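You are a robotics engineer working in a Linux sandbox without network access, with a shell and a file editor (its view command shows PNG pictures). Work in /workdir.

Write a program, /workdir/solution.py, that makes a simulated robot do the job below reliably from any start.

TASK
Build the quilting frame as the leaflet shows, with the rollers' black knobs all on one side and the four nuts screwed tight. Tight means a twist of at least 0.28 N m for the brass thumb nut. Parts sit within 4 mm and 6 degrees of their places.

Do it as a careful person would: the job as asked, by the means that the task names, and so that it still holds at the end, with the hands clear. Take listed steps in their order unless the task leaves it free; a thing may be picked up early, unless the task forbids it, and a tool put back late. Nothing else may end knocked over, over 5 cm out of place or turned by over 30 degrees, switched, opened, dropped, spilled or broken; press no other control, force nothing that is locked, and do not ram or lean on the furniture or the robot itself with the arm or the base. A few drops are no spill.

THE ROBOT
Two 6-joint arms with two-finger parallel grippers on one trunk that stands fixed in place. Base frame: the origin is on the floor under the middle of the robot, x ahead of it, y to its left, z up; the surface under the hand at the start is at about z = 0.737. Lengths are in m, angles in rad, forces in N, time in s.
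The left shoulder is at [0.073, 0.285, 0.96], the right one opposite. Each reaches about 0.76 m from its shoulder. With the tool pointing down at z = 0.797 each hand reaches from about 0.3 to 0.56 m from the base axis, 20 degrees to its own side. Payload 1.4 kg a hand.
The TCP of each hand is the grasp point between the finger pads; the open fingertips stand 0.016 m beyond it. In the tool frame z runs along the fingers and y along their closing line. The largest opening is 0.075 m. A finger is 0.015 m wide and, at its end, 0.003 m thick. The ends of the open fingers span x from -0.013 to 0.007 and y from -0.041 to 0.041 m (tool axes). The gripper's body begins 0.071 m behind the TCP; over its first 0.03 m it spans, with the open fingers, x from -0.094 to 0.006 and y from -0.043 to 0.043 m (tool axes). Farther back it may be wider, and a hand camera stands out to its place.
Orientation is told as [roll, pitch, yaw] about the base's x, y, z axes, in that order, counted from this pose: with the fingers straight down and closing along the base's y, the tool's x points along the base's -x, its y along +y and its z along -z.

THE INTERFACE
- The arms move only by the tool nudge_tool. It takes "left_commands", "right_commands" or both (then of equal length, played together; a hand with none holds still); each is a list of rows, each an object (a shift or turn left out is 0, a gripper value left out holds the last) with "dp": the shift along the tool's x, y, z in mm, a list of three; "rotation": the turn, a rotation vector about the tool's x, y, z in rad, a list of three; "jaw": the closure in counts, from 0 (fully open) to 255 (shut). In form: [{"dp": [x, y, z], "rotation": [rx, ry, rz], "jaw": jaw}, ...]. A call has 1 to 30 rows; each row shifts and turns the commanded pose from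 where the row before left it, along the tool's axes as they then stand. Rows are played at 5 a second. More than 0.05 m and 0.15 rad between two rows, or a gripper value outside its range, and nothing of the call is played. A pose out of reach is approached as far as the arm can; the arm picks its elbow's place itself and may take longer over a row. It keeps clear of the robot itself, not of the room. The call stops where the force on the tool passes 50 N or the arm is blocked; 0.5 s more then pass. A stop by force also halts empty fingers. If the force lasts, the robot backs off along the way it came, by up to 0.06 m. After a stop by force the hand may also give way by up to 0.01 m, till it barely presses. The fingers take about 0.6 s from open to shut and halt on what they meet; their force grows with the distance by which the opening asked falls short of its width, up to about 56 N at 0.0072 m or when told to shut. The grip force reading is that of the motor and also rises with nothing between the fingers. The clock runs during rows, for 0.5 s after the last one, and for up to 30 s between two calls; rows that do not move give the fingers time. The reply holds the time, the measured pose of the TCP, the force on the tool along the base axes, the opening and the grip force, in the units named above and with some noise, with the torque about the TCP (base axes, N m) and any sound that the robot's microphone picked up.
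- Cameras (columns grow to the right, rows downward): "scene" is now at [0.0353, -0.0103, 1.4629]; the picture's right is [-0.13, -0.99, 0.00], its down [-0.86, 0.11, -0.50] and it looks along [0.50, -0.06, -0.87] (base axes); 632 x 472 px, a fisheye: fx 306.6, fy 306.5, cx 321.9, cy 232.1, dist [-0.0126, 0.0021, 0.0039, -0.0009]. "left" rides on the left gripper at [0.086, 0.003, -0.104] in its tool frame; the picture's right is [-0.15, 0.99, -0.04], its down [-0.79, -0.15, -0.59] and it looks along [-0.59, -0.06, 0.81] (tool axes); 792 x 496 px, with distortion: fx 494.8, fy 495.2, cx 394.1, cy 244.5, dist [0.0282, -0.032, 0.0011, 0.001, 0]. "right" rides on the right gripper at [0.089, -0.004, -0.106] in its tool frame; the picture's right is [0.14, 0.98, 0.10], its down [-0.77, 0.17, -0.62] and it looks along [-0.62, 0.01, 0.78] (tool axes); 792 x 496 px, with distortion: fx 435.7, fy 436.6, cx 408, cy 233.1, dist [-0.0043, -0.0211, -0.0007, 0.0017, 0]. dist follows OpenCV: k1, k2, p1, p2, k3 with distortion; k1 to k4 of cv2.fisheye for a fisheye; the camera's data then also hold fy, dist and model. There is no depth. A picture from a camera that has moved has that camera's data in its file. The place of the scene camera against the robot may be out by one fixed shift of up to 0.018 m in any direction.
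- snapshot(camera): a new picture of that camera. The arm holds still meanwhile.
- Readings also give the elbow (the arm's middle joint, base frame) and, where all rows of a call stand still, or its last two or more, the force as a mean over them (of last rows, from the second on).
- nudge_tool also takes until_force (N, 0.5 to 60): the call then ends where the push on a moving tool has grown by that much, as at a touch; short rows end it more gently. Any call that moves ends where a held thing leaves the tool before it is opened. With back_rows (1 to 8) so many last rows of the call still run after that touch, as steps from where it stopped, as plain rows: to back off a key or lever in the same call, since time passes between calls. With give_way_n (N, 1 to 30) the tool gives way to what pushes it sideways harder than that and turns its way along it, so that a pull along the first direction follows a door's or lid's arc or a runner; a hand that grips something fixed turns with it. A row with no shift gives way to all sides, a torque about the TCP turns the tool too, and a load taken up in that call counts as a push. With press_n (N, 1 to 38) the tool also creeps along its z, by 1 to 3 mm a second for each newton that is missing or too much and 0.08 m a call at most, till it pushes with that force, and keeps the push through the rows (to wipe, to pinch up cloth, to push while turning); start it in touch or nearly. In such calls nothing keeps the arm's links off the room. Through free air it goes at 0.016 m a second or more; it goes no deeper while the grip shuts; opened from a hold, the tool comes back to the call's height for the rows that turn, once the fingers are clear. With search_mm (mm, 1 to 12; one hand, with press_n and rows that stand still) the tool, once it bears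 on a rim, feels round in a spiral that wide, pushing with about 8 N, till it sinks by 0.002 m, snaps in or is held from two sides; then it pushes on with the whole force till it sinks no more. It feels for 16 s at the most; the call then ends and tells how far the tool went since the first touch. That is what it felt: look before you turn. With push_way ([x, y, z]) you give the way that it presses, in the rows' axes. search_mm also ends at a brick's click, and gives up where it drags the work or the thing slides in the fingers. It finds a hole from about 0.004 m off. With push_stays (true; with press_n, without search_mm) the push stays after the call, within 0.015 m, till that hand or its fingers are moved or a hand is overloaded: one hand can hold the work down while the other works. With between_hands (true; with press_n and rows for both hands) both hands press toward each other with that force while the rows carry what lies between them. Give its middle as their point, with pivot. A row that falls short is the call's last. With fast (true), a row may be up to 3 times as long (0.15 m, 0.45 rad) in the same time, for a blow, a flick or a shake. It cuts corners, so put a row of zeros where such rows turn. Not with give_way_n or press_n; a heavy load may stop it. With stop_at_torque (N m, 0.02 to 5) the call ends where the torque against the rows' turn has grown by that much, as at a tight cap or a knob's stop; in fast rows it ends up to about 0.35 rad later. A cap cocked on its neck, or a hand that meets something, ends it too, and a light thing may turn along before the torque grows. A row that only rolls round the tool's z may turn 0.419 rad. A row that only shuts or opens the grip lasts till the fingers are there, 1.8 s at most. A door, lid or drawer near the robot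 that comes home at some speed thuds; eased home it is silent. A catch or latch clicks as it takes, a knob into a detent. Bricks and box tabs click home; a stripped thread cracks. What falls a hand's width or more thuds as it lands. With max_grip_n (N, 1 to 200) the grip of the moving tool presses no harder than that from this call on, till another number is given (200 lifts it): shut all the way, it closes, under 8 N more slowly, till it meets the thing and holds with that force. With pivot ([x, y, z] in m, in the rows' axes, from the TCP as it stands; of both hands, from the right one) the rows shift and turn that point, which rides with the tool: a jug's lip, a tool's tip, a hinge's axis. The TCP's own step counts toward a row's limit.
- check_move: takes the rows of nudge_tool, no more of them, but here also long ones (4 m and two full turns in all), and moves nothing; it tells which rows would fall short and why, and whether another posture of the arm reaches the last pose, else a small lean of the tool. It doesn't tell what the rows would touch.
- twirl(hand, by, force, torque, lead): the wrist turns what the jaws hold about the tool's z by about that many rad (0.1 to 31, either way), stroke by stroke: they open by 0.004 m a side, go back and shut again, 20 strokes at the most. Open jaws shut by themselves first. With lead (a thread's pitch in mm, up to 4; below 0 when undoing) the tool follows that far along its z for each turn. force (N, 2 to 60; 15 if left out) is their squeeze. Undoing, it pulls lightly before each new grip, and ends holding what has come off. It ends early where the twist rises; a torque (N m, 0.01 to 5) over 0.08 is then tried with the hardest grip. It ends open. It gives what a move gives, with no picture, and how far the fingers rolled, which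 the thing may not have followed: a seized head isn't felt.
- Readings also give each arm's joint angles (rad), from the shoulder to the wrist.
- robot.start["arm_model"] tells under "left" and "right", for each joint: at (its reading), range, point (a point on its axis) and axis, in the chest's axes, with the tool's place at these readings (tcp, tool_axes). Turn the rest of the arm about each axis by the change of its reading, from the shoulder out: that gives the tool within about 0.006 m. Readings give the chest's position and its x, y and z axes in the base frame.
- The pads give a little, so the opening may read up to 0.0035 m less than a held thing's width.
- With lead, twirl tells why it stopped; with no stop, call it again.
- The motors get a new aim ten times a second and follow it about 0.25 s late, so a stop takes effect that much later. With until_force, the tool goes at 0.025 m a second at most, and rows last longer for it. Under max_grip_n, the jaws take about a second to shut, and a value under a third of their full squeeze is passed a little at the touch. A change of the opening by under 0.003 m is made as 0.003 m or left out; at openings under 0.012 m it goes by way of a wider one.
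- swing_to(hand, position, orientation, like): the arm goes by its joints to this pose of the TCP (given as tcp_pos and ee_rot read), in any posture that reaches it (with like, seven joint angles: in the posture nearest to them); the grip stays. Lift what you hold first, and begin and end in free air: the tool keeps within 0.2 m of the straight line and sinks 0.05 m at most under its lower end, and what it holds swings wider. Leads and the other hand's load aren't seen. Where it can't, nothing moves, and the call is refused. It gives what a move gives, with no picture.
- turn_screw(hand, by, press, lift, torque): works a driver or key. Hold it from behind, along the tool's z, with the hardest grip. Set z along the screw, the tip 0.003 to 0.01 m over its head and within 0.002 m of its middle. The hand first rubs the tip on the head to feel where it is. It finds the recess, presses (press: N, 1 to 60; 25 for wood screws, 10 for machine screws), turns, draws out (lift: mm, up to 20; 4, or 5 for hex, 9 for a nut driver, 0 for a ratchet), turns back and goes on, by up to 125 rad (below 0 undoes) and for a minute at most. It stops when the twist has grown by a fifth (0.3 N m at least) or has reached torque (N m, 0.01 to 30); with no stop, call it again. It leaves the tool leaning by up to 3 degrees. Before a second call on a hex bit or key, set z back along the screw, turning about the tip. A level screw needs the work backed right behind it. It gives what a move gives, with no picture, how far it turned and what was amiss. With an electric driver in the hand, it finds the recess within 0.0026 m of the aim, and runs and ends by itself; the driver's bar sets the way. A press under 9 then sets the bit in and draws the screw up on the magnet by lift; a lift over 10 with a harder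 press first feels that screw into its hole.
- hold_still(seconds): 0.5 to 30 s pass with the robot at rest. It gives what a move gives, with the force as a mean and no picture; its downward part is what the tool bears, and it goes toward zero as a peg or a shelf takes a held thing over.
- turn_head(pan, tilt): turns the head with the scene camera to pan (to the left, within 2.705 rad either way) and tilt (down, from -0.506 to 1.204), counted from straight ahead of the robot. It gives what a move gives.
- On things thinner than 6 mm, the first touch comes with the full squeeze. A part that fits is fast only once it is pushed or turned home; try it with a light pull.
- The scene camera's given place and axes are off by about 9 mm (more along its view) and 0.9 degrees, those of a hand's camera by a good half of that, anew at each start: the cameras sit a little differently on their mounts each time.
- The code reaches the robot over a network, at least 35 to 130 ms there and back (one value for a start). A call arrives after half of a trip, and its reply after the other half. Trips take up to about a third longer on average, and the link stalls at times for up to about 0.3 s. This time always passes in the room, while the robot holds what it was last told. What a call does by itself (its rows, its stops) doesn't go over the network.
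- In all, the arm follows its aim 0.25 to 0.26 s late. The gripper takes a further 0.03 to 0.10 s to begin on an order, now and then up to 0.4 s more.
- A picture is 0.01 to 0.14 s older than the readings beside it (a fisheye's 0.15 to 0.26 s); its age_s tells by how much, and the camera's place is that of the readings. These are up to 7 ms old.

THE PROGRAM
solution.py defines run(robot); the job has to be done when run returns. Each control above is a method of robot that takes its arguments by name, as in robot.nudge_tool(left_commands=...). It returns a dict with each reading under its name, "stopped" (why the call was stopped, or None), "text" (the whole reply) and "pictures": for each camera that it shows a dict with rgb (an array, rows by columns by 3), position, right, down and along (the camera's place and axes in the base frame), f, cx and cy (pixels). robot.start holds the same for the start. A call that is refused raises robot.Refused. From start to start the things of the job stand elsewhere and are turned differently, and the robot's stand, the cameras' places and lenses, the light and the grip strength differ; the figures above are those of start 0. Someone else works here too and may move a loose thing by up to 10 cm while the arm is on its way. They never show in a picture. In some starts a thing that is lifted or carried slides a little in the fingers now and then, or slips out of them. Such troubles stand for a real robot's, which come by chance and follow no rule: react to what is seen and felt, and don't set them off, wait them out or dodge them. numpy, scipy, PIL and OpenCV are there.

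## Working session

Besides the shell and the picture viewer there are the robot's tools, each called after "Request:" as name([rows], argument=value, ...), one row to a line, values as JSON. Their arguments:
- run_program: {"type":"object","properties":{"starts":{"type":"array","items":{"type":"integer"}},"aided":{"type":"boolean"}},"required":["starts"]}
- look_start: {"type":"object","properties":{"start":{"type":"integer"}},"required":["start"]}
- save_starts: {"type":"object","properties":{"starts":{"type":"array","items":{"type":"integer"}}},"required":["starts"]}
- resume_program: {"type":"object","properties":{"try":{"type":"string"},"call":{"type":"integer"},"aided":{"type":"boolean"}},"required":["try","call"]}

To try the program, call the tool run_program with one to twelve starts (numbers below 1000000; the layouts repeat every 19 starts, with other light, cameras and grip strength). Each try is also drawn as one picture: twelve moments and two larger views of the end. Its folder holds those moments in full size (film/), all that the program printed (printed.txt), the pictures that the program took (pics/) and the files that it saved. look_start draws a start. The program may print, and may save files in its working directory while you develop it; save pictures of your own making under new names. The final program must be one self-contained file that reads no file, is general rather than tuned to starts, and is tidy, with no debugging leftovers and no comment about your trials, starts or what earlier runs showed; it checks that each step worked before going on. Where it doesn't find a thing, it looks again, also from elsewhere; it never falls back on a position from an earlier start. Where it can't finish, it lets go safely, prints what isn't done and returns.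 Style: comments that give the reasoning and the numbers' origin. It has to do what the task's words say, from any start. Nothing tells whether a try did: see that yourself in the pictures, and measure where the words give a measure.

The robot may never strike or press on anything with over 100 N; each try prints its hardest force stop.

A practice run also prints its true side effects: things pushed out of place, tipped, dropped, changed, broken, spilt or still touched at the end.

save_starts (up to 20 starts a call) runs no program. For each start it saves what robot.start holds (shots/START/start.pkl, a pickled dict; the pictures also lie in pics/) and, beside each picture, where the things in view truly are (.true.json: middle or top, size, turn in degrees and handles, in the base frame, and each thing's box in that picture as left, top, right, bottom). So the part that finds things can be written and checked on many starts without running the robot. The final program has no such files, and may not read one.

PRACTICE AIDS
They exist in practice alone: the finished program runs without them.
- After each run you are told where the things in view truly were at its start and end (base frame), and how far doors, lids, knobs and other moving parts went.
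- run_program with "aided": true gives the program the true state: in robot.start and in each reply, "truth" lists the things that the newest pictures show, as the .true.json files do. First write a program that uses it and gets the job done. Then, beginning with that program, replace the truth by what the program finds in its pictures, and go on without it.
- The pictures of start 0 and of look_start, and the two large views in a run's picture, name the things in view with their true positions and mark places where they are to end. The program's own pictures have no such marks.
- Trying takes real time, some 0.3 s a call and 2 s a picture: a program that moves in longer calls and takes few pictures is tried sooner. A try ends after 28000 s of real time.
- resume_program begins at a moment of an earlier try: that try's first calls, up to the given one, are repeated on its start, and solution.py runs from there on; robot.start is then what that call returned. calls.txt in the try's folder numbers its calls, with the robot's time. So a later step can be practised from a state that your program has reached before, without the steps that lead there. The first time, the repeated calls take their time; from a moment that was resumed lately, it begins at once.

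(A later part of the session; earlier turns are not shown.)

```bash
cd /workdir && sed -n 1,330p src/g_job.py
```

```text
def frame_places(base):
    """The leaflet's steps.  Within a step the far places come first: the hand then never has
    to reach over what it has built."""
    def place(kind, x, y, z, entry, supports=(), yaw=0.0):
        return Place(kind, base, flat(np.array([x, y, z]) * MM, yaw), entry, supports)

    sides, rail_top = (SOCKET_Y, -SOCKET_Y), LEG_BODY + RAIL_HEIGHT
    legs = [place('leg', x, y, 0, TENON) for x in (SOCKET_X, -SOCKET_X) for y in sides]
    rails = [place('rail', 0, y, LEG_BODY + RAIL_HEIGHT / 2, STUD, legs[i::2]) for i, y in enumerate(sides)]
    rollers = [place('roller', k * NOTCH_PITCH, 0, rail_top - NOTCH_DEPTH + AXLE / 2, 19, rails, -np.pi / 2)
               for k in (1, 0, -1)]
    keepers = [place('keeper', 0, y, rail_top + KEEPER_HEIGHT / 2, STUD - RAIL_HEIGHT, legs[i::2])
               for i, y in enumerate(sides)]
    nuts = [place('nut', *leg.relative[:2, 3] / MM, LEG_BODY + STUD + NUT_HEIGHT / 2 - NUT_ENTRY, NUT_ENTRY, [leg])
            for leg in legs]
    return legs + rails + rollers + keepers + nuts


SLIP = np.array([5 * MM, .7 * MM, 5 * MM, 1.5 * DEG, 6 * DEG, 1.5 * DEG])  # between the pads
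SHOVE = spread(8, 0, 0, 4)                                               # along the mat
# How many degrees short of lying upright, or on its side, a part may be let go and still fall
# that way: some 15 to 20 less than its section's tipping angle.
SHORT_OF_FLAT = dict(keeper=[38], rail=[22, 32], nut=[25, 10])
TWIST = .4  # N m: the 0.28 that is asked, and enough to spare for the reading's error


class Screwing:
    """Turns a nut with the fingers: the hand swings round the stud, opens and swings back.
    The robot's own twirl would need the hand upright, which the far studs do not allow."""

    def __init__(self, world, planner, place):
        self.world, self.planner, self.place, self.nut = world, planner, place, place.part
        self.arm, self.tilt, self.first, self.last = planner.strokes(self.nut, self.seat())
        self.middle = self.yaw = (self.first + self.last) / 2
        self.unseen = np.inf  # how far the nut has been turned since the last picture

    def seat(self):
        way = STUD - NUT_ENTRY - RAIL_HEIGHT - KEEPER_HEIGHT
        return shifted(self.world.where(self.place), -way * self.world.mm * EZ)

    def gap(self):
        return (self.nut.pose - self.seat())[2, 3]

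    def hold(self, yaw):
        return self.planner.nut_grip(self.nut.pose, yaw, self.tilt)

    def swing(self, yaw, force=None):
        """Round the stud to a yaw; returns the torque that is read about the vertical."""
        yaws = np.linspace(self.yaw, yaw, int(abs(yaw - self.yaw) / .125) + 2)[1:]
        path = [self.arm.reach(self.hold(y), .01) for y in yaws]
        if any(q is None for q in path):
            raise Trouble('a nut has got out of reach')
        self.arm.follow(path, force)
        self.yaw = yaw
        return self.arm.value('moment')[2]

    def grasp(self, yaw, force):
        w, arm = self.world, self.arm
        self.swing(yaw)
        for _ in range(3):
            if self.unseen > 150 * DEG:
                w.loosen(w.base, spread(.4, 0, 0, .1))  # it creeps on the mat
                w.look(arm)
                self.unseen = 0.0
            arm.settle(self.hold(yaw), PADS, (1.8, 1.8, 1.8, 40, 40, 80), tries=3)
            arm.jaws(0, force)
            if -.004 < arm.opening - NUT_DIAMETER * w.mm < .002:
                return
            arm.jaws(NUT_OPENING)
            self.unseen = np.inf
        raise Trouble('the grip missed a nut on its stud')

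    def stroke(self, push):
        """The gentle grip lets the pads slide before they drag the frame, and at the seat."""
        self.grasp(self.first, 12)
        self.swing(self.last, -push * EZ)
        self.arm.jaws(NUT_OPENING)
        self.unseen += self.first - self.last
        sunk = PITCH * MM * (self.first - self.last) / (2 * np.pi)
        self.nut.relative = shifted(self.nut.relative, -EZ * np.clip(self.gap(), 0, sunk))
        self.world.loosen(self.nut, spread(0, .4 * sunk / MM, 0, 0))
        self.world.refresh()
        return sunk

    def tighten(self, force):
        """A short, firm stroke in steps of 5 degrees, each of which adds about 0.07 N m.  Returns
        the twist reached: the torque read, less the joints' friction as felt with open jaws."""
        yaws = self.middle + np.arange(25, -26, -5) * DEG
        yaws = yaws[(yaws < self.first + DEG) & (yaws > self.last - DEG)]
        self.swing(yaws[0])
        friction = np.median([self.swing(yaw) for yaw in yaws[2::2]])
        self.unseen = np.inf
        self.grasp(yaws[0], force)
        twists = [0.0]
        for yaw in yaws[1:]:
            twists.append(self.swing(yaw, 0 * EZ) - friction)
            if sorted(twists)[-2] > TWIST:  # twice, as one reading may be a stray
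                break
        print('      twist', force, round(friction, 2), np.round(twists, 2).tolist(), 'gap', round(self.gap() * 1000, 1))
        self.arm.follow([self.arm.q], 0 * EZ)
        self.arm.jaws(NUT_OPENING)
        return sorted(twists)[-2]

    def run_down(self):
        """Gently to the seat, and one stroke more."""
        left = self.gap()
        for i in itertools.count():
            seated = self.gap() < .3 * MM or left < -1.5 * MM
            left -= self.stroke(3 if i < 2 else 1)  # a push of 3 N starts the thread
            print('      stroke', i, round(self.gap() * 1000, 1), round(left * 1000, 1))
            if seated:
                break
        if self.gap() > .002:
            raise Trouble('a nut is stuck above its seat')

    def make_tight(self):
        for force in (40, 200, 200):
            twist = self.tighten(force)
            if twist > TWIST:
                break
            if twist < TWIST / 3:  # not at the seat yet
                for _ in range(int(np.pi / (self.first - self.last)) + 1):
                    self.stroke(1)
        if twist < TWIST - .05:
            raise Trouble(f'a nut took a twist of only {twist:.2f} N m')
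        if self.gap() > .002:
            raise Trouble('a nut is stuck above its seat')
        self.place.tight = True


class Builder:
    """The job itself.  Each step looks before it acts, and checks what came of it."""

    def __init__(self, robot):
        self.link = Link(robot)
        self.world = World(self.link)
        self.finder, self.planner = Finder(self.world), Planner(self.world)
        self.places = frame_places(self.world.base)
        self.grip = self.watcher = None

    # --- getting about
    def park(self, arm):
        """Out to the side, where the arm hides nothing from the head camera.  Not with a part,
        which would fall to the floor if it slipped there."""
        w, goal = self.world, tool_pose([.25, .5 * arm.side, .99], .8 * arm.side)
        if not arm.held and norm(arm.pose[:3, 3] - goal[:3, 3]) > .04:
            blind = w.board.relative is None  # at the start the hands are above everything
            arm.follow(self.planner.eased(arm, [arm.q, arm.reach(goal)]) if blind else self.planner.way(arm, goal))
            w.refresh()

    def travel(self, arm, goal):
        self.watcher = None
        self.world.refresh()
        self.park(self.world.other(arm))
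        arm.follow(self.planner.way(arm, goal))
        self.world.refresh()

    def rise(self, arm, height, step=.008):
        """Straight up; where the arm is too short for that, up and back along the fingers."""
        start = arm.true_pose(arm.q)
        for share in (0, .3, .7):
            path = arm.line(shifted(start, height * unit(EZ - share * 3 * start[:3, 2])), step)
            if path:
                break
        arm.follow(path or self.planner.eased(arm, [arm.q, self.planner.raised(arm, arm.q, start, start[2, 3] + height, 0)]))
        self.world.refresh()

    def sight(self, point, stances):
        """Bring a hand to the best of some stances (cost, arm, yaw from its heading, tilt, camera's
        height over the board) that shows a point below the fingertips.  Returns its arm, or None."""
        w, options = self.world, []
        for cost, arm, yaw, tilt, height in stances:
            out = point[:2] - arm.foot
            M = tool_pose(0 * EZ, np.arctan2(out[1], out[0]) + yaw, tilt)
            ray = M[:3, :3] @ [-.44, 0, .9]
            eye = point + ray / ray[2] * (w.board.pose[2, 3] + height - point[2])
            M = shifted(M, eye - apply(M, arm.camera[:3, 3]))
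            hidden = cast(w.known() + [DECK_SCREEN], eye, [point - eye])[0][0] < .88
            options.append((cost + self.planner.strain(arm, M, 0) + 2 * hidden, arm, M))
        for cost, arm, M in sorted(options, key=by_cost):
            if cost < np.inf:
                self.park(w.other(arm))
                if self.planner.hand_gap(arm, arm.reach(M), M, .075) > .02:
                    with contextlib.suppress(NoWay):
                        self.travel(arm, M)
                        if arm.opening < .07:
                            arm.jaws(.075)
                        return arm
        return None

    def view(self, point, suspects=None, swing=0.0, arms=None):
        """Look down at a point with a free hand's camera; with the head's if none gets there."""
        arm = self.sight(point, [((yaw - swing) ** 2 / 2 + tilt + 2 * norm(point[:2] - arm.foot), arm, yaw, tilt, .32)
                                 for arm in arms or self.world.arms if not arm.held
                                 for yaw in np.arange(-1.2, 1.3, .4) for tilt in (-.15, .1, .35)])
        return self.world.look(arm, suspects) if arm else self.overview(suspects)

    def watch(self, holder):
        """A hand's own camera cannot tell how a long part has swung toward it between the pads.
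        So let the other hand look along the closing line; returns its arm, or None."""
        arm, point = self.world.other(holder), holder.held.pose[:3, 3]
        out, line = point[:2] - arm.foot, holder.pose[:2, 1] * np.sign(holder.pose[1, 1] * holder.side)
        best = np.arctan2(line[1], line[0]) - np.arctan2(out[1], out[0])
        return self.sight(point, [(2 * off ** 2 + 4 * height + tilt, arm, best + off, tilt, height)
                                  for off in np.arange(-.9, 1, .15) for tilt in (.4, .55, .7) for height in (.2, .24, .28)])

    def stand_back(self):
        """Both arms out of the way, so that what is planned next does not depend on them."""
        for arm in self.world.arms:
            self.park(arm)
        self.planner.memo.clear()

    def overview(self, suspects=None):
        self.stand_back()
        return self.world.look(None, suspects)

    # --- finding
    def survey(self):
        """Find the board, then what stands in its holders, then the loose parts."""
        w = self.world
        self.stand_back()
        for pan, tilt in ((0, 1.05), (.3, .95), (-.3, .95), (0, 1.2)):
            self.link.call('turn_head', pan=pan, tilt=tilt)
            picture = w.snapshot()
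            if self.finder.board(picture):
                break
        else:
            raise Trouble('the project board is not to be seen')
        for k, leg in enumerate(b for b in w.bodies if b.kind == 'leg'):
            hole = np.array([(k - 1.5) * RACK_PITCH, RACK_Y, RACK_HEIGHT]) * MM
            w.put(leg, w.board, w.on(w.board, flat(hole)), spread(.6, .3, .2, 2))
        for arm, y in itertools.product(w.arms[::-1], (.1, .33)):
            picture = self.view(apply(w.board.pose, [0, y * arm.side, 0]), arms=[arm])
        for k, roller in enumerate(b for b in w.bodies if b.kind == 'roller'):
            notch = np.array([CRADLE_X, CRADLE_Y + (k - 1) * CRADLE_PITCH, CRADLE_AXIS]) * MM
            self.finder.choose(picture, [(roller, w.on(w.board, flat(notch, yaw)), np.array([3, .5, .3, 0, 0, 3]) * 1e-3)
                                         for yaw in (0, np.pi)], PROOF)
        self.seek(('keeper', 'rail', 'nut'), 1)

    def loose(self, kind):
        return [b for b in self.world.known(kind) if all(place.part is not b for place in self.places)]

    def seek(self, kinds, spare, swing=0.0, proof=PROOF):
        """The head camera is too coarse to tell how a part lies: it only shows where to look
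        with a hand.  spare: how many spots to try beyond the number of parts that are missing."""
        w, picture = self.world, self.overview()
        for kind, spots in [(kind, self.finder.proposals(picture, kind)) for kind in kinds]:
            tried, count = [], len(w.missing(kind)) + spare
            for point, _ in spots:
                fresh = all(norm(point - other) > .06 for other in tried) and not self.finder.explained(point)
                if fresh and w.missing(kind) and len(tried) < count:
                    self.finder.parts(self.view(point, swing=swing), proof)
                    tried.append(point)

    def search(self, kind):
        """Look till a part of this kind is at hand: where the head camera suggests, then all
        over the work area, beginning where one was last seen or else behind the leg rack."""
        w = self.world
        last = next((b.pose[:2, 3] for b in w.missing(kind) if b.pose[2, 3]), apply(w.board.pose, [0, -.48, 0])[:2])
        spots = apply(w.board.pose, [[x, y, 0] for x in (0, -.18, .16) for y in np.arange(-.48, .5, .16)])
        spots = sorted([np.r_[last, spots[0, 2]], *spots], key=lambda spot: norm(spot[:2] - last))
        if w.missing(kind):
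            self.seek([kind], 1)
        for swing, count, proof in ((0, 1, PROOF), (.7, 1, PROOF), (-.7, None, .7 * PROOF), (.4, None, .4 * PROOF)):
            if not self.loose(kind):
                self.seek([kind], 3, swing, proof)
            for spot in spots[:count]:
                if not self.loose(kind):
                    self.finder.parts(self.view(spot, swing=swing), proof)

    def confirm(self, part, seek):
        """Raise unless a part showed in the last picture, or does from elsewhere within seek of
        where it is believed; it then counts as missing."""
        if part.match < GOOD_MATCH:
            self.view(part.pose[:3, 3], {self.world.base: SHOVE, part: seek}, swing=.4)
        if part.match < GOOD_MATCH - .05 and part.seen > 8:
            self.world.forget(part)
            raise Trouble(f'a {part.kind} is not where it was expected')

    # --- taking and putting
    def choose(self, place):
        """Which part to take how, and where to: its place, or a spot for a change of grip.
        Empty if there is no way."""
        w, planner = self.world, self.planner
        self.search(place.kind)
        goal = w.where(place)[:3, 3]
        parts = sorted(self.loose(place.kind), key=lambda b: norm(b.pose[:3, 3] - goal))
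        if not parts:
            raise Trouble(f'no {place.kind} is to be seen')
        self.stand_back()
        best = (np.inf,)
        for part in parts:
            # A part that lies farther off is better kept for a place nearer to it.
            detour = 4 * (norm(part.pose[:3, 3] - goal) - norm(parts[0].pose[:3, 3] - goal))
            plan = planner.transfer(part, place, best[0] - detour) if best[0] > .5 else None
            if plan:
                best = (plan[0] + detour, *plan[1:], place, part)
        for part in parts:
            if best[0] > 2:
                plan = planner.relay(part, place, self.relay_spots(part, place), best[0] - 1)
                best = (*plan, part) if plan else best
        return best[1:]

    def relay_spots(self, part, place):
        """Where a part can wait for a new grip: a leg in a free socket, a keeper bar on the rollers,
        anything on the mat.  What lies on a wrong face is also tipped over by a quarter turn."""
        w, spots = self.world, []
        upward = abs(part.pose[2, 2]) if part.kind == 'keeper' else 1 if part.kind == 'roller' else part.pose[2, 2]
        roll = np.arccos(round(.7 * upward))
        if part.kind == 'leg':
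            spots += [Place('leg', w.base, p.relative, p.entry) for p in self.places[3::-1] if not p.part and p is not place]
        if part.kind == 'keeper':
            height = LEG_BODY + RAIL_HEIGHT - NOTCH_DEPTH + (AXLE + ROLLER_DIAMETER + KEEPER_HEIGHT) / 2
            spots.append(Place('keeper', w.base, flat([0, 0, height * MM])))
        ways = [] if part.kind == 'leg' and not roll else [(roll, 0)]
        if roll and part.kind != 'leg':
            ways.insert(0, (roll - np.pi / 2, SHORT_OF_FLAT[part.kind][int(roll > 2)] * DEG))
        arms = [min(w.arms, key=lambda arm: norm(arm.foot - M[:2, 3])) for M in (part.pose, w.where(place))]
        for way in ways:
            spots += itertools.islice(self.planner.free_spots(part, arms[:1] if way[1] else arms, *way), 24 if roll else 10)
        return spots

    def shove(self, part):
        """Slide a part to where it can be gripped; False if that cannot be done."""
        w, plan = self.world, self.planner.shove(part)
        if not plan:
            return False
        _, arm, M, shift, notch = plan
        print('TAKE shove', part.kind, plan[0], arm.name, np.arccos(-M[2, 2]) / DEG, shift * 1000, notch)
        relative = inverse(part.pose) @ M
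```

```bash
cd /workdir && sed -n 330,650p src/g_job.py
```

```text
        relative = inverse(part.pose) @ M
        arm.jaws(0, 12)
        self.approach(part, arm, relative, (.012, .004))
        arm.settle(shifted(part.pose @ relative, notch * .004 * EZ), PADS, (2, 2, 1.5, 40, 40, 40), tries=3)
        for goal in (part.pose @ relative, shifted(part.pose @ relative, shift)):
            arm.move(goal, .005, -4 * EZ if notch else None)
        w.put(part, part.parent, shifted(part.pose, shift), SHOVE)
        w.forget(part)  # it may have turned or stayed behind
        self.rise(arm, .04)
        self.finder.parts(self.view(part.pose[:3, 3]))
        return True

    def approach(self, part, arm, relative, heights):
        """Come down on a pose on a part by way of some heights, looking before each."""
        w = self.world
        self.travel(arm, shifted(part.pose @ relative, .04 * EZ))
        for height in heights:
            before = part.pose
            picture = w.look(arm, {w.base: SHOVE, part: SHOVE})
            if part.match < GOOD_MATCH - .05 and part.seen > 8:
                w.forget(part)
                raise Trouble(f'a {part.kind} is no longer where it was')
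            if height == heights[0]:
                self.finder.review(picture, part)
            if norm(difference(part.pose, before) * [1, 1, 1, .02, .02, .06]) > .008:
                raise Trouble(f'a {part.kind} has moved')
            goal = shifted(part.pose @ relative, height * EZ)
            if self.planner.hand_gap(arm, arm.q, part.pose @ relative, arm.opening, (part,), wary=False) < -.002:
                raise Trouble(f'there is less room round a {part.kind} than it seemed')
            arm.move(goal, .007)

    def take(self, part, arm, grip):
        w = self.world
        arm.jaws(grip.opening)
        self.approach(part, arm, grip.relative, (.016, .004))
        side = 1 if grip.opening - grip.width < .012 else 1.6
        miss = arm.settle(part.pose @ grip.relative, PADS, (side, side, 1, 25, 25, 25), tries=4)
        if norm(miss[:3]) > .005:
            raise Trouble(f'the hand does not get to a {part.kind}')
        # Shut gently first, so that the part is centred and not flicked away.
        arm.jaws(0, 12)
        arm.jaws(0)
        if not -.004 < arm.opening - grip.width < .002:
            arm.jaws(grip.opening)
            w.forget(part)
            raise Trouble(f'the grip missed a {part.kind}')
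        w.refresh()
        w.put(part, arm, self.squared(arm, part, grip), np.array([.8, .4, .8, 8 + 500 * grip.askew, 14, 8]) * 1e-3)
        arm.held, self.grip = part, grip
        self.rise(arm, .025 + (STUD * w.mm if part.pose[2, 3] > w.base.pose[2, 3] + .06 else 0), .005)
        self.check_grip(arm)

    @staticmethod
    def squared(arm, part, grip):
        """A part's pose once the pads have centred it and turned it square to themselves."""
        relative, planned = inverse(arm.pose) @ part.pose, inverse(grip.relative)
        relative = turned(relative, np.cross(relative[:3, :3] @ grip.relative[:3, 1], EY), 0 * EZ)
        relative[1, 3] = planned[1, 3]
        return arm.pose @ relative

    def check_grip(self, arm, loaded=False, suspects=None):
        """See how the part sits in the fingers now."""
        if arm.opening < self.grip.width / 2:
            raise Trouble(f'a {arm.held.kind} slipped out of the fingers')
        self.world.loosen(arm.held, SLIP / 12)
        for camera in filter(None, (self.watcher, arm)):
            slips = {} if self.watcher and camera is arm else {arm.held: SLIP}
            self.world.look(camera, {**slips, **(suspects or {})}, loaded and camera is arm)

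    def put(self, arm, place):
        """Bring the held part over its place, lower it in, let go and see how it sits."""
        w, part = self.world, arm.held
        S = self.planner.best_turn(arm, place, self.grip.opening)
        if S is None:
            raise Trouble(f'a {part.kind} cannot be put down with this grip')
        entry = place.entry * w.mm

        def above(height):
            return shifted(w.where(place) @ S @ inverse(part.relative), height * EZ)

        self.travel(arm, above(entry + .016))
        if entry and part.kind == 'leg':
            self.watcher = self.watch(arm)
        self.check_grip(arm, suspects={w.base: SHOVE})
        if entry:
            frame = w.family(w.base)
            if sum((b.match - .4) * b.seen for b in frame) < -3:
                raise Trouble('the base is no longer where it was')
            arm.move(above(entry + .004), .004)
            for _ in range(3):
                self.check_grip(arm)
                tip = apply(part.relative, -EZ * TENON * w.mm * (part.kind == 'leg'))
                before = arm.q
                yaw = dict(leg=20, nut=200).get(part.kind, 8)
                arm.settle(above(entry + .003), tip, (.7, .7, 1.5, 20, 20, yaw), tries=4)
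                if before is arm.q:
                    break
        self.lower(arm, above, entry)
        self.let_go(arm, place, S)

    def lower(self, arm, above, entry):
        """Down in stages.  Where the part bears on a rim, a light push and a small spiral with
        some twisting let it find the opening."""
        part, stalls, lowest = arm.held, 0, np.inf

        def height():
            return (arm.true_pose(arm.q) @ part.relative - above(0) @ part.relative)[2, 3]

        while True:
            goal = max(height() - .011, -.003)
            arm.move(above(goal), .004, 0 * EZ)
            print('      lower', round(goal * 1000, 1), round(height() * 1000, 1))
            if goal > -.003 and height() < goal + .003:
                continue
            if not entry:
                return
            self.check_grip(arm, loaded=True)
            print('      seen', round(height() * 1000, 1))
            stalls += height() > lowest - .003
            lowest = min(lowest, height())
            # What is nearly home falls the rest of the way; a fingertip may be bearing on a roller.
            if height() < (np.clip(entry / 4, .002, .005) if stalls else .0012):
                return
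            if stalls == 3:
                self.rise(arm, entry + .012 - height(), .004)
                raise Trouble(f'a {part.kind} does not go in')
            self.wiggle(arm, above(height()), .003 + .0015 * stalls, 3 + 3 * (height() < entry - .004))
            self.world.loosen(self.world.base, spread(.5, 0, 0, .2))
            print('      wiggled', round(height() * 1000, 1))

    @staticmethod
    def wiggle(arm, M, radius, push):
        path, middle = [], (M @ arm.held.relative)[:3, 3]
        for i, share in enumerate([*np.linspace(0, 1, 25), .6, .2, 0]):
            offset = share * radius * turn(i * np.pi / 4 * EZ)[:, 0]
            twist = share * 10 * radius * np.sin(i * 1.2) * EZ
            path.append(arm.reach(shifted(turned(M, twist, middle), offset), .01))
        arm.follow([q for q in path if q is not None] or [arm.q], -push * EZ)

    def let_go(self, arm, place, S):
        w, part = self.world, arm.held
        arm.follow([arm.q], 0 * EZ)  # takes the load off
        arm.jaws(self.grip.opening)
        arm.held = None
        w.loosen(w.base, spread(1, 0, 0, .4))
        deviations = spread(.6, 1.5, .7, 2 * (part.kind == 'leg')) if place.entry else spread(2, .5, 0, 2)
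        w.put(part, place.parent, w.where(place.landing) @ S, deviations)
        if place.landing is not place:  # out from under the part, which lies on the lower finger
            arm.move(shifted(arm.pose, -.03 * arm.pose[:3, 2]), .005)
        self.rise(arm, .035)
        seek = spread(3, 8, 4, 3) if place.entry else SHOVE
        w.look(arm, {w.base: SHOVE, part: seek})
        self.confirm(part, seek)
        if place.entry:
            miss = difference(part.pose, w.where(place) @ S)
            print('      sits', miss * 1000, part.match)
            if norm(miss[:3]) > .0025 or norm(miss[3:5]) > 2.5 * DEG:
                raise Trouble(f'a {part.kind} does not sit right')
            # Its seat now tells its pose better than a picture does.
            w.put(part, place.parent, w.where(place) @ S,
                  spread(.35, .8 if part.kind == 'nut' else .1, .05, 2 * (part.kind == 'leg')))
        place.part = part

    # --- the steps
    def fill(self, place):
        for _ in range(5):
            if arm := self.holder():
                self.put(arm, self.fitting(arm, [place]) or self.fitting(arm, self.relay_spots(arm.held, place)) or place)
            elif plan := self.choose(place):
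                arm, grip, target, part = plan
                print('TAKE', part.kind, self.places.index(place), arm.name, target is place, np.arccos(-(part.pose @ grip.relative)[2, 2]) / DEG, grip.width)
                self.take(part, arm, grip)
                self.put(arm, target)
            elif not any(self.shove(part) for part in self.loose(place.kind)):
                for part in self.loose(place.kind):  # perhaps they lie otherwise than it seemed
                    self.finder.review(self.view(part.pose[:3, 3], {part: SHOVE}), part)
                raise Trouble(f'there is no way to get a {place.kind} to its place')
            if place.part:
                return
        raise Trouble(f'a {place.kind} does not get to its place')

    def holder(self):
        return next((arm for arm in self.world.arms if arm.held), None)

    def fitting(self, arm, places):
        """The first of some places at which a hand can put down what it holds."""
        return next((p for p in places if self.planner.best_turn(arm, p, self.grip.opening) is not None), None)

    def screw(self, place, firmly):
        w, nut = self.world, place.part
        for arm in w.arms:
            if norm(arm.pose[:3, 3] - nut.pose[:3, 3]) > .1:
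                self.park(arm)
        work = Screwing(w, self.planner, place)
        print('SCREW', work.arm.name, np.array([work.tilt, work.first, work.last]) / DEG, work.gap())
        work.arm.jaws(NUT_OPENING)
        self.travel(work.arm, shifted(work.hold(work.yaw), .02 * EZ))
        w.look(work.arm, {w.base: SHOVE})
        if nut.match < GOOD_MATCH - .1:
            place.part = None
            self.confirm(nut, spread(0, 4, 0, 0))
            place.part = nut
            self.travel(work.arm, shifted(work.hold(work.yaw), .02 * EZ))
            work.arm.jaws(NUT_OPENING)
        work.arm.move(work.hold(work.yaw), .005)
        if not firmly or work.gap() > MM:
            work.run_down()
        if firmly:
            work.make_tight()
        self.rise(work.arm, .035)
        w.loosen(w.base, spread(1, 0, 0, .5))  # a firm twist can turn it a little
        w.look(work.arm, {w.base: SHOVE})

    def fit(self, place, firmly=False):
        if not place.part:
            self.fill(place)
        if place.kind == 'nut' and not place.tight:
            self.screw(place, firmly)

    def prepare(self):
        """A rail that no grip could take straight to its place is first laid ready, while no leg
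        stands in the hand's way."""
        w, planner = self.world, self.planner
        places = [place for place in self.places if place.kind == 'rail']
        self.empty_hands()
        for _ in range(5):
            self.search('rail')
            self.stand_back()
            before = w.save()
            for leg, socket in zip(w.known('leg'), self.places):
                w.put(leg, w.base, w.where(socket), np.zeros(6))
            rails = [rail for rail in w.known('rail') if not any(planner.transfer(rail, place) for place in places)]
            w.restore(before)
            self.stand_back()
            for rail in rails:
                place = places[int(apply(inverse(w.base.pose), rail.pose[:3, 3])[1] < .1)]
                plan = planner.relay(rail, place, self.relay_spots(rail, place), np.inf)
                if plan:
                    print('TAKE early', plan[0], plan[1].name, np.arccos(-(rail.pose @ plan[2].relative)[2, 2]) / DEG, plan[2].width)
                    self.take(rail, *plan[1:3])
                    self.put(plan[1], plan[3])
                if plan or self.shove(rail):
                    break
            else:
                return

    def recover(self):
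        """After trouble: note what has fallen, get the hands clear, and see where the base is."""
        w = self.world
        for arm in w.arms:
            if arm.held and arm.opening < self.grip.width / 2:
                w.forget(arm.held)
                arm.held = None
            if not arm.held and arm.value('grip_force') > 5:  # it stopped while it gripped something
                arm.jaws(arm.opening + .014)
            w.refresh()
            for _ in range(2):
                if self.planner.hand_gap(arm, arm.q, arm.pose, arm.opening, load=arm.held) < .01:
                    self.rise(arm, .035, .005)
        self.overview({w.base: spread(40, 0, 0, 8)})

    def persist(self, step, *arguments):
        """Try a step till it works, eight times at the most."""
        for attempt in itertools.count():
            try:
                if attempt and self.world.known():
                    self.recover()
                return step(*arguments)
            except Trouble as trouble:
                if attempt == 7:
                    raise
                print(f'Trying again, as {trouble}.')

    def build(self):
        """The nuts get their firm twist last, when no loose part is left for the base to turn against."""
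        self.persist(self.survey)
        try:
            self.persist(self.prepare)
        except Trouble as trouble:
            print(f'Going on with a rail not laid ready, as {trouble}.')
            self.persist(self.recover)
            self.persist(self.empty_hands)
        for place in self.places:
            self.persist(self.fit, place)
        for place in self.places[-4:]:
            self.persist(self.fit, place, True)

    def empty_hands(self):
        """Lay down what a hand still holds."""
        w, arm = self.world, self.holder()
        if arm:
            place = next(place for place in self.places if place.kind == arm.held.kind and not place.part)
            spot = self.fitting(arm, self.relay_spots(arm.held, place)[::-1])
            with contextlib.suppress(Trouble):
                if spot:
                    self.put(arm, spot)
        if arm and arm.held:  # no spot suits its grip: straight down onto whatever is there
            while self.planner.hand_gap(arm, arm.q, arm.pose, arm.opening, load=arm.held) > .006:
                arm.move(shifted(arm.pose, -.006 * EZ))
                w.refresh()
            arm.jaws(self.grip.opening)
            w.put(arm.held, w.board, arm.held.pose, SHOVE)
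            arm.held = None
            self.rise(arm, .04)


def run(robot):
    builder = Builder(robot)
    try:
        builder.build()
    except Trouble as trouble:
        print(f'Giving up, as {trouble}.')
    try:
        builder.persist(builder.empty_hands)
        builder.persist(builder.stand_back)
    except Trouble as trouble:
        print(f'The hands may not be clear of the work, as {trouble}.')
    left = [f'{place.kind} {"tight" if place.part else "in place"}' for place in builder.places if not place.done]
    print('Not done: ' + ', '.join(left) + '.' if left else 'The frame is built and its four nuts are tight.')
```

```bash
cd /workdir && cat src/d_world.py
```

```text
# ------------------------------------------------------------------------------------------
# The estimate of the scene
# ------------------------------------------------------------------------------------------
KIT = dict(board=1, base=1, leg=4, rail=2, roller=3, keeper=2, nut=4)
# A part in its place shows about 0.8 of its edges, one a few mm off 0.65, a wrong place 0.25.
GOOD_MATCH, CLEAR_MATCH = .55, .76


def spread(shift, height, tilt, yaw):
    """Standard deviations of a pose from mm and degrees."""
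    return np.array([shift * MM, shift * MM, height * MM, tilt * DEG, tilt * DEG, yaw * DEG])


def root_of(covariance):
    """L with L L' = covariance, leaving out the directions that are fixed."""
    values, vectors = np.linalg.eigh(covariance)
    free = values > 1e-13
    return vectors[:, free] * np.sqrt(values[free])


class World:
    """Kalman filter over the kit's scale, the head camera's error, both arms' errors and every
    part's pose."""
    SCALE, HEAD = 0, slice(1, 7)

    def __init__(self, link):
        self.link, self.rng = link, np.random.default_rng(0)
        n = len(ARM_ERRORS)
        self.arms = [Arm(link, name, slice(7 + i * n, 7 + (i + 1) * n))
                     for i, name in enumerate(('left', 'right'))]
        kinds = [kind for kind, count in KIT.items() for _ in range(count)]
        first = 7 + 2 * n
        self.bodies = [Body(kind, slice(first + 6 * i, first + 6 * i + 6)) for i, kind in enumerate(kinds)]
        self.board, self.base = self.bodies[:2]
        self.scale, self.head = .965, np.zeros(6)
        self.P = np.diag(np.r_[.03, spread(9, 13, .7, .7), ARM_ERRORS, ARM_ERRORS,
                               np.zeros(6 * len(kinds))] ** 2)

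    # --- book-keeping
    @property
    def mm(self):
        """One millimetre of the kit's drawing, in metres."""
        return self.scale * MM

    def known(self, kind=None):
        return [b for b in self.bodies if b.relative is not None and kind in (None, b.kind)]

    def missing(self, kind):
        return [b for b in self.bodies if b.relative is None and b.kind == kind]

    def on(self, parent, relative):
        """Pose in the base frame of a pose on a part, whose lengths go with the kit's scale."""
        if parent is None:
            return relative
        factor = 1 if isinstance(parent, Arm) else self.scale
        return parent.pose @ pose(relative[:3, :3], relative[:3, 3] * factor)

    def other(self, arm):
        return self.arms[arm is self.arms[0]]

    def where(self, place):
        """A place's pose, moved along with the parts that it rests on."""
        offsets = [(s.part.relative - s.relative)[:3, 3] * [1, 1, 0] for s in place.supports if s.part]
        return self.on(place.parent, shifted(place.relative, np.mean(offsets or [0 * EZ], 0)))

    def floors(self, points):
        """The height of the table, the board or the base under each point."""
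        heights = np.full(len(points), self.board.pose[2, 3] - BOARD_SIZE[2] * self.mm)
        for body, size in ((self.board, BOARD_SIZE), (self.base, BASE_SIZE)):
            if body.relative is not None:
                inside = abs(apply(inverse(body.pose), points)) < np.array(size) * self.mm / 2
                heights[inside[:, 0] & inside[:, 1]] = body.pose[2, 3]
        return heights

    def rest(self, kind, M):
        """M lowered or raised till a part there rests on what is under most of it."""
        points = apply(M, SKINS[kind] * self.scale)
        return shifted(M, EZ * (np.median(self.floors(points)) - points[:, 2].min()))

    def refresh(self):
        for arm in self.arms:
            arm.pose = arm.fingers.pose = arm.true_pose(arm.q)
        for body in self.known():
            body.pose, body.scale = self.on(body.parent, body.relative), self.scale

    def put(self, body, parent, M, deviations):
        """Believe that a body is at M, carried by parent; deviations are in the parent's axes."""
        self.refresh()
        relative = M if parent is None else inverse(parent.pose) @ M
        factor = self.scale if isinstance(parent, Body) else 1
        self.forget(body)
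        body.parent, body.relative = parent, pose(relative[:3, :3], relative[:3, 3] / factor)
        self.loosen(body, deviations)
        self.refresh()

    def forget(self, body):
        body.parent = body.relative = None
        self.P[body.slot, :] = self.P[:, body.slot] = 0

    def loosen(self, body, deviations):
        self.P[body.slot, body.slot] += np.diag(np.square(deviations))

    def change(self, x):
        self.scale += x[self.SCALE]
        self.head = self.head + x[self.HEAD]
        for arm in self.arms:
            arm.errors = arm.errors + x[arm.slot]
        for body in self.known():
            body.relative = nudged(body.relative, x[body.slot])
        self.refresh()

    def save(self):
        return (self.scale, self.head, self.P.copy(), [a.errors for a in self.arms],
                [(b.parent, b.relative) for b in self.bodies])

    def restore(self, saved):
        self.scale, self.head, P, errors, places = saved
        self.P = P.copy()
        for arm, e in zip(self.arms, errors):
            arm.errors = e
        for body, (parent, relative) in zip(self.bodies, places):
            body.parent, body.relative = parent, relative
        self.refresh()

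    # --- how the state moves what a picture shows
    def twist(self, thing):
        """Twist of an arm's or a body's origin for each state."""
        J = np.zeros((6, len(self.P)))
        if isinstance(thing, Arm):
            J[:, thing.slot] = thing.error_jacobian()
            return J
        axes = np.eye(3)
        if thing.parent is not None:
            axes, r = thing.parent.pose[:3, :3], thing.pose[:3, 3] - thing.parent.pose[:3, 3]
            J = lever(r) @ self.twist(thing.parent)
            if isinstance(thing.parent, Body):
                J[:3, self.SCALE] += r / self.scale
        if thing.slot:
            J[:, thing.slot] = lever(np.zeros(3), axes)
        return J

    def aim_camera(self, picture):
        """Set a picture's true pose; returns its twist for each state."""
        arm = picture.arm
        if arm is None:
            picture.pose = picture.read @ nudged(np.eye(4), self.head)
            J = np.zeros((6, len(self.P)))
            J[:, self.HEAD] = lever(np.zeros(3), picture.read[:3, :3])
            return J
        picture.pose = arm.pose @ nudged(arm.camera, arm.errors[CAMERA])
        J = lever(picture.pose[:3, 3] - arm.pose[:3, 3]) @ self.twist(arm)
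        J[:, arm.slot][:, CAMERA] = lever(np.zeros(3), arm.pose[:3, :3])
        return J

    def scenery(self, picture):
        """All that can show in a picture; the arms are rough blocks that only hide things."""
        bodies = self.known() + [DECK_SCREEN]
        for arm in self.arms:
            if arm is picture.arm or arm.held:
                bodies.append(arm.fingers)
            if arm is picture.arm:
                continue
            joints = arm.chain(arm.q)[1]
            hand = Body('robot', solids=[box([-40, 0, -140 if arm.held else -90], [120, 140, 220], UNKNOWN),
                                         box([60, 0, -115], [100, 50, 50], UNKNOWN)])
            hand.pose = arm.pose
            bodies.append(hand)
            for a, b in zip(joints[1:4], joints[2:5]):
                limb = Body('robot', solids=[box([0, 0, 0], [norm(b - a) / MM + 90, 100, 100], UNKNOWN)])
                limb.pose = pose(Rotation.align_vectors([b - a], [EX])[0].as_matrix(), (a + b) / 2)
                bodies.append(limb)
        return bodies

    def predict(self, picture, scenery, wanted):
        """The edges of the wanted bodies, and their pixel shifts for each state."""
        camera = self.aim_camera(picture)
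        edges = Edges(picture, scenery, wanted)
        motion = np.zeros((len(edges.body), 2, len(self.P)))
        for i in np.unique(edges.body):
            body, k = scenery[i], edges.body == i
            r, slope = edges.points[k] - body.pose[:3, 3], edges.slope[k]
            relative = self.twist(body) - lever(body.pose[:3, 3] - picture.pose[:3, 3]) @ camera
            motion[k] = np.concatenate([slope, np.cross(r[:, None], slope)], 2) @ relative
            if body.slot:
                motion[k, :, self.SCALE] += np.einsum('nij,nj->ni', slope, r) / self.scale
        return edges, motion

    def fit(self, picture, scenery, wanted, attempt=0):
        """One Kalman update from the edges of the wanted bodies; sets their marks."""
        L = root_of(self.P)
        z = np.zeros(L.shape[1])  # the change so far, in units of the prior's spread
        for body in wanted:
            body.marks = 0.0, 0.0, 0.0
        for stage in ('wide', 'rough', 'fine')[0 if attempt else 1:]:
            edges, motion = self.predict(picture, scenery, wanted)
            if len(motion) < 8:
                self.change(-L @ z)
                return
            if stage == 'wide':
                step = edges.search(picture, motion @ L, self.rng, signed=attempt % 2)
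            else:
                A = np.einsum('ni,nij->nj', edges.normals, motion) @ L
                sigmas = np.array([4, 3, 2.5, 2, 1.5] if stage == 'rough' else [2, 1.5, 1.2, 1.2])
                sigmas = sigmas * (.6 if picture.fisheye else 1)
                offsets, weights = edges.candidates(picture, int(2.5 * sigmas[0]) + 1)
                step = np.zeros(len(z))
                for i, sigma in enumerate(sigmas):
                    found, belief = nearest_edges(offsets, weights, A @ step, sigma)
                    if stage == 'fine' and i >= 2:
                        belief = belief * self.judge(scenery, edges, belief)
                    # Neighbouring points share their errors, so none counts as better than 2 px.
                    w = belief / max(sigma, 2.0) ** 2
                    information = A.T @ (A * w[:, None]) + np.eye(len(z))
                    step = np.linalg.solve(information, A.T @ (w * found) - z)
            z = z + step
            self.change(L @ step)
        self.P = L @ np.linalg.solve(information, L.T)
        self.aim_camera(picture)

    @staticmethod
    def judge(scenery, edges, belief):
        """Rate each body by the share of its edges found, and say which points to trust.  A bar
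        that is off lengthwise still shows its long edges, so its worst direction counts too."""
        trusted = np.zeros(len(belief), bool)
        for i in np.unique(edges.body):
            body, k = scenery[i], edges.body == i
            strength = edges.strength[k]
            ways = np.einsum('ni,nij->nj', edges.normals[k], edges.slope[k]) @ body.pose[:3, :3]
            weight = strength[:, None] * ways ** 2 / (ways ** 2).sum(1, keepdims=True)
            share = belief[k] @ strength / strength.sum()
            worst = ((belief[k] @ weight + 2 * share) / (weight.sum(0) + 2)).min()
            # A nearly right shape still finds 45 % of its faint edges and 70 % of its clear ones.
            body.marks = (share + 2 * worst) / 3, strength.sum(), (belief[k] - .45 - .25 * strength).sum()
            trusted[k] = body.match > GOOD_MATCH - .1
        return trusted

    def fit_best(self, picture, scenery, wanted, tries):
        """Fit from where the bodies are believed to be; unless that is convincing, also from
        wide searches.  Leaves the best fit, or no change if none is any good; returns its match."""
        before, best = self.save(), None
        for attempt in range(tries + 1):
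            self.restore(before)
            self.fit(picture, scenery, wanted, attempt)
            seen = sum(b.seen for b in wanted)
            score = sum(b.match * b.seen for b in wanted) / (seen + 1)
            if best is None or score > best[0]:
                best = score, self.save(), [b.marks for b in wanted]
            if best[0] > CLEAR_MATCH or seen == 0:
                break
        self.restore(best[1] if best[0] > GOOD_MATCH - .12 else before)
        for body, marks in zip(wanted, best[2]):
            body.marks = marks
        return best[0]

    # --- looking
    def snapshot(self, arm=None):
        name = arm.name if arm else 'scene'
        picture = Picture(self.link.call('snapshot', camera=name)['pictures'][name], arm)
        if arm:
            arm.read(picture.read)
            arm.fingers.solids = finger_shapes(arm.opening)
        self.refresh()
        self.aim_camera(picture)
        return picture

    def doubt(self, body):
        """Roughly how far a body's ends may be from where they are believed, in m."""
        variance = np.diag(self.P)[body.slot]
        return np.sqrt(variance[:3].sum() + .06 ** 2 * variance[3:].sum())

    def age(self, arm, loaded):
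        """Between pictures half of an arm's remainder fades and a new share comes in; a larger
        one if the hand presses on something, which bends the arm by a millimetre or two."""
        k = np.arange(len(self.P))[arm.slot][REMAINDER]
        arm.errors = arm.errors.copy()
        arm.errors[REMAINDER] /= 2
        self.P[k, :] /= 2
        self.P[:, k] /= 2
        self.P[k, k] += ARM_ERRORS[REMAINDER] ** 2 * (6 if loaded else .75) + arm.errors[REMAINDER] ** 2
        self.refresh()

    def family(self, body):
        return [b for b in self.known() if body in (b, b.parent)]

    def absorb(self, picture, suspects=None, loaded=False):
        """Update everything from a picture.  The camera is fixed first, on what is well known,
        then each doubtful part is sought by itself.  suspects: for parts that may have slipped
        or been moved, how far to seek them unless they show clearly where they were."""
        scenery, arm, suspects = self.scenery(picture), picture.arm, suspects or {}
        if arm:
            self.age(arm, loaded)
            match = self.fit_best(picture, scenery, [arm.fingers], 0 if arm.calibrated else 8)
            arm.calibrated |= match > GOOD_MATCH
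        else:
            self.P[self.HEAD, self.HEAD] += np.diag(spread(.5, .5, .1, .1) ** 2)
        groups = [self.family(b) for b in self.known()[1:] if b in suspects or self.doubt(b) > 3 * MM]
        steady = [b for b in self.known() if not any(b in group for group in groups)]
        self.fit_best(picture, scenery, steady, 3)
        for group in groups:
            before = self.save()
            match = self.fit_best(picture, scenery, group, 3)
            if group[0] in suspects and match < CLEAR_MATCH:
                stayed, earlier = self.save(), [b.marks for b in group]
                self.restore(before)
                self.loosen(group[0], suspects[group[0]])
                if self.fit_best(picture, scenery, group, 8) < max(match + .13, GOOD_MATCH):
                    self.restore(stayed)
                    for body, marks in zip(group, earlier):
                        body.marks = marks
        self.aim_camera(picture)

    def look(self, arm=None, suspects=None, loaded=False):
        picture = self.snapshot(arm)
        self.absorb(picture, suspects, loaded)
        return picture
```

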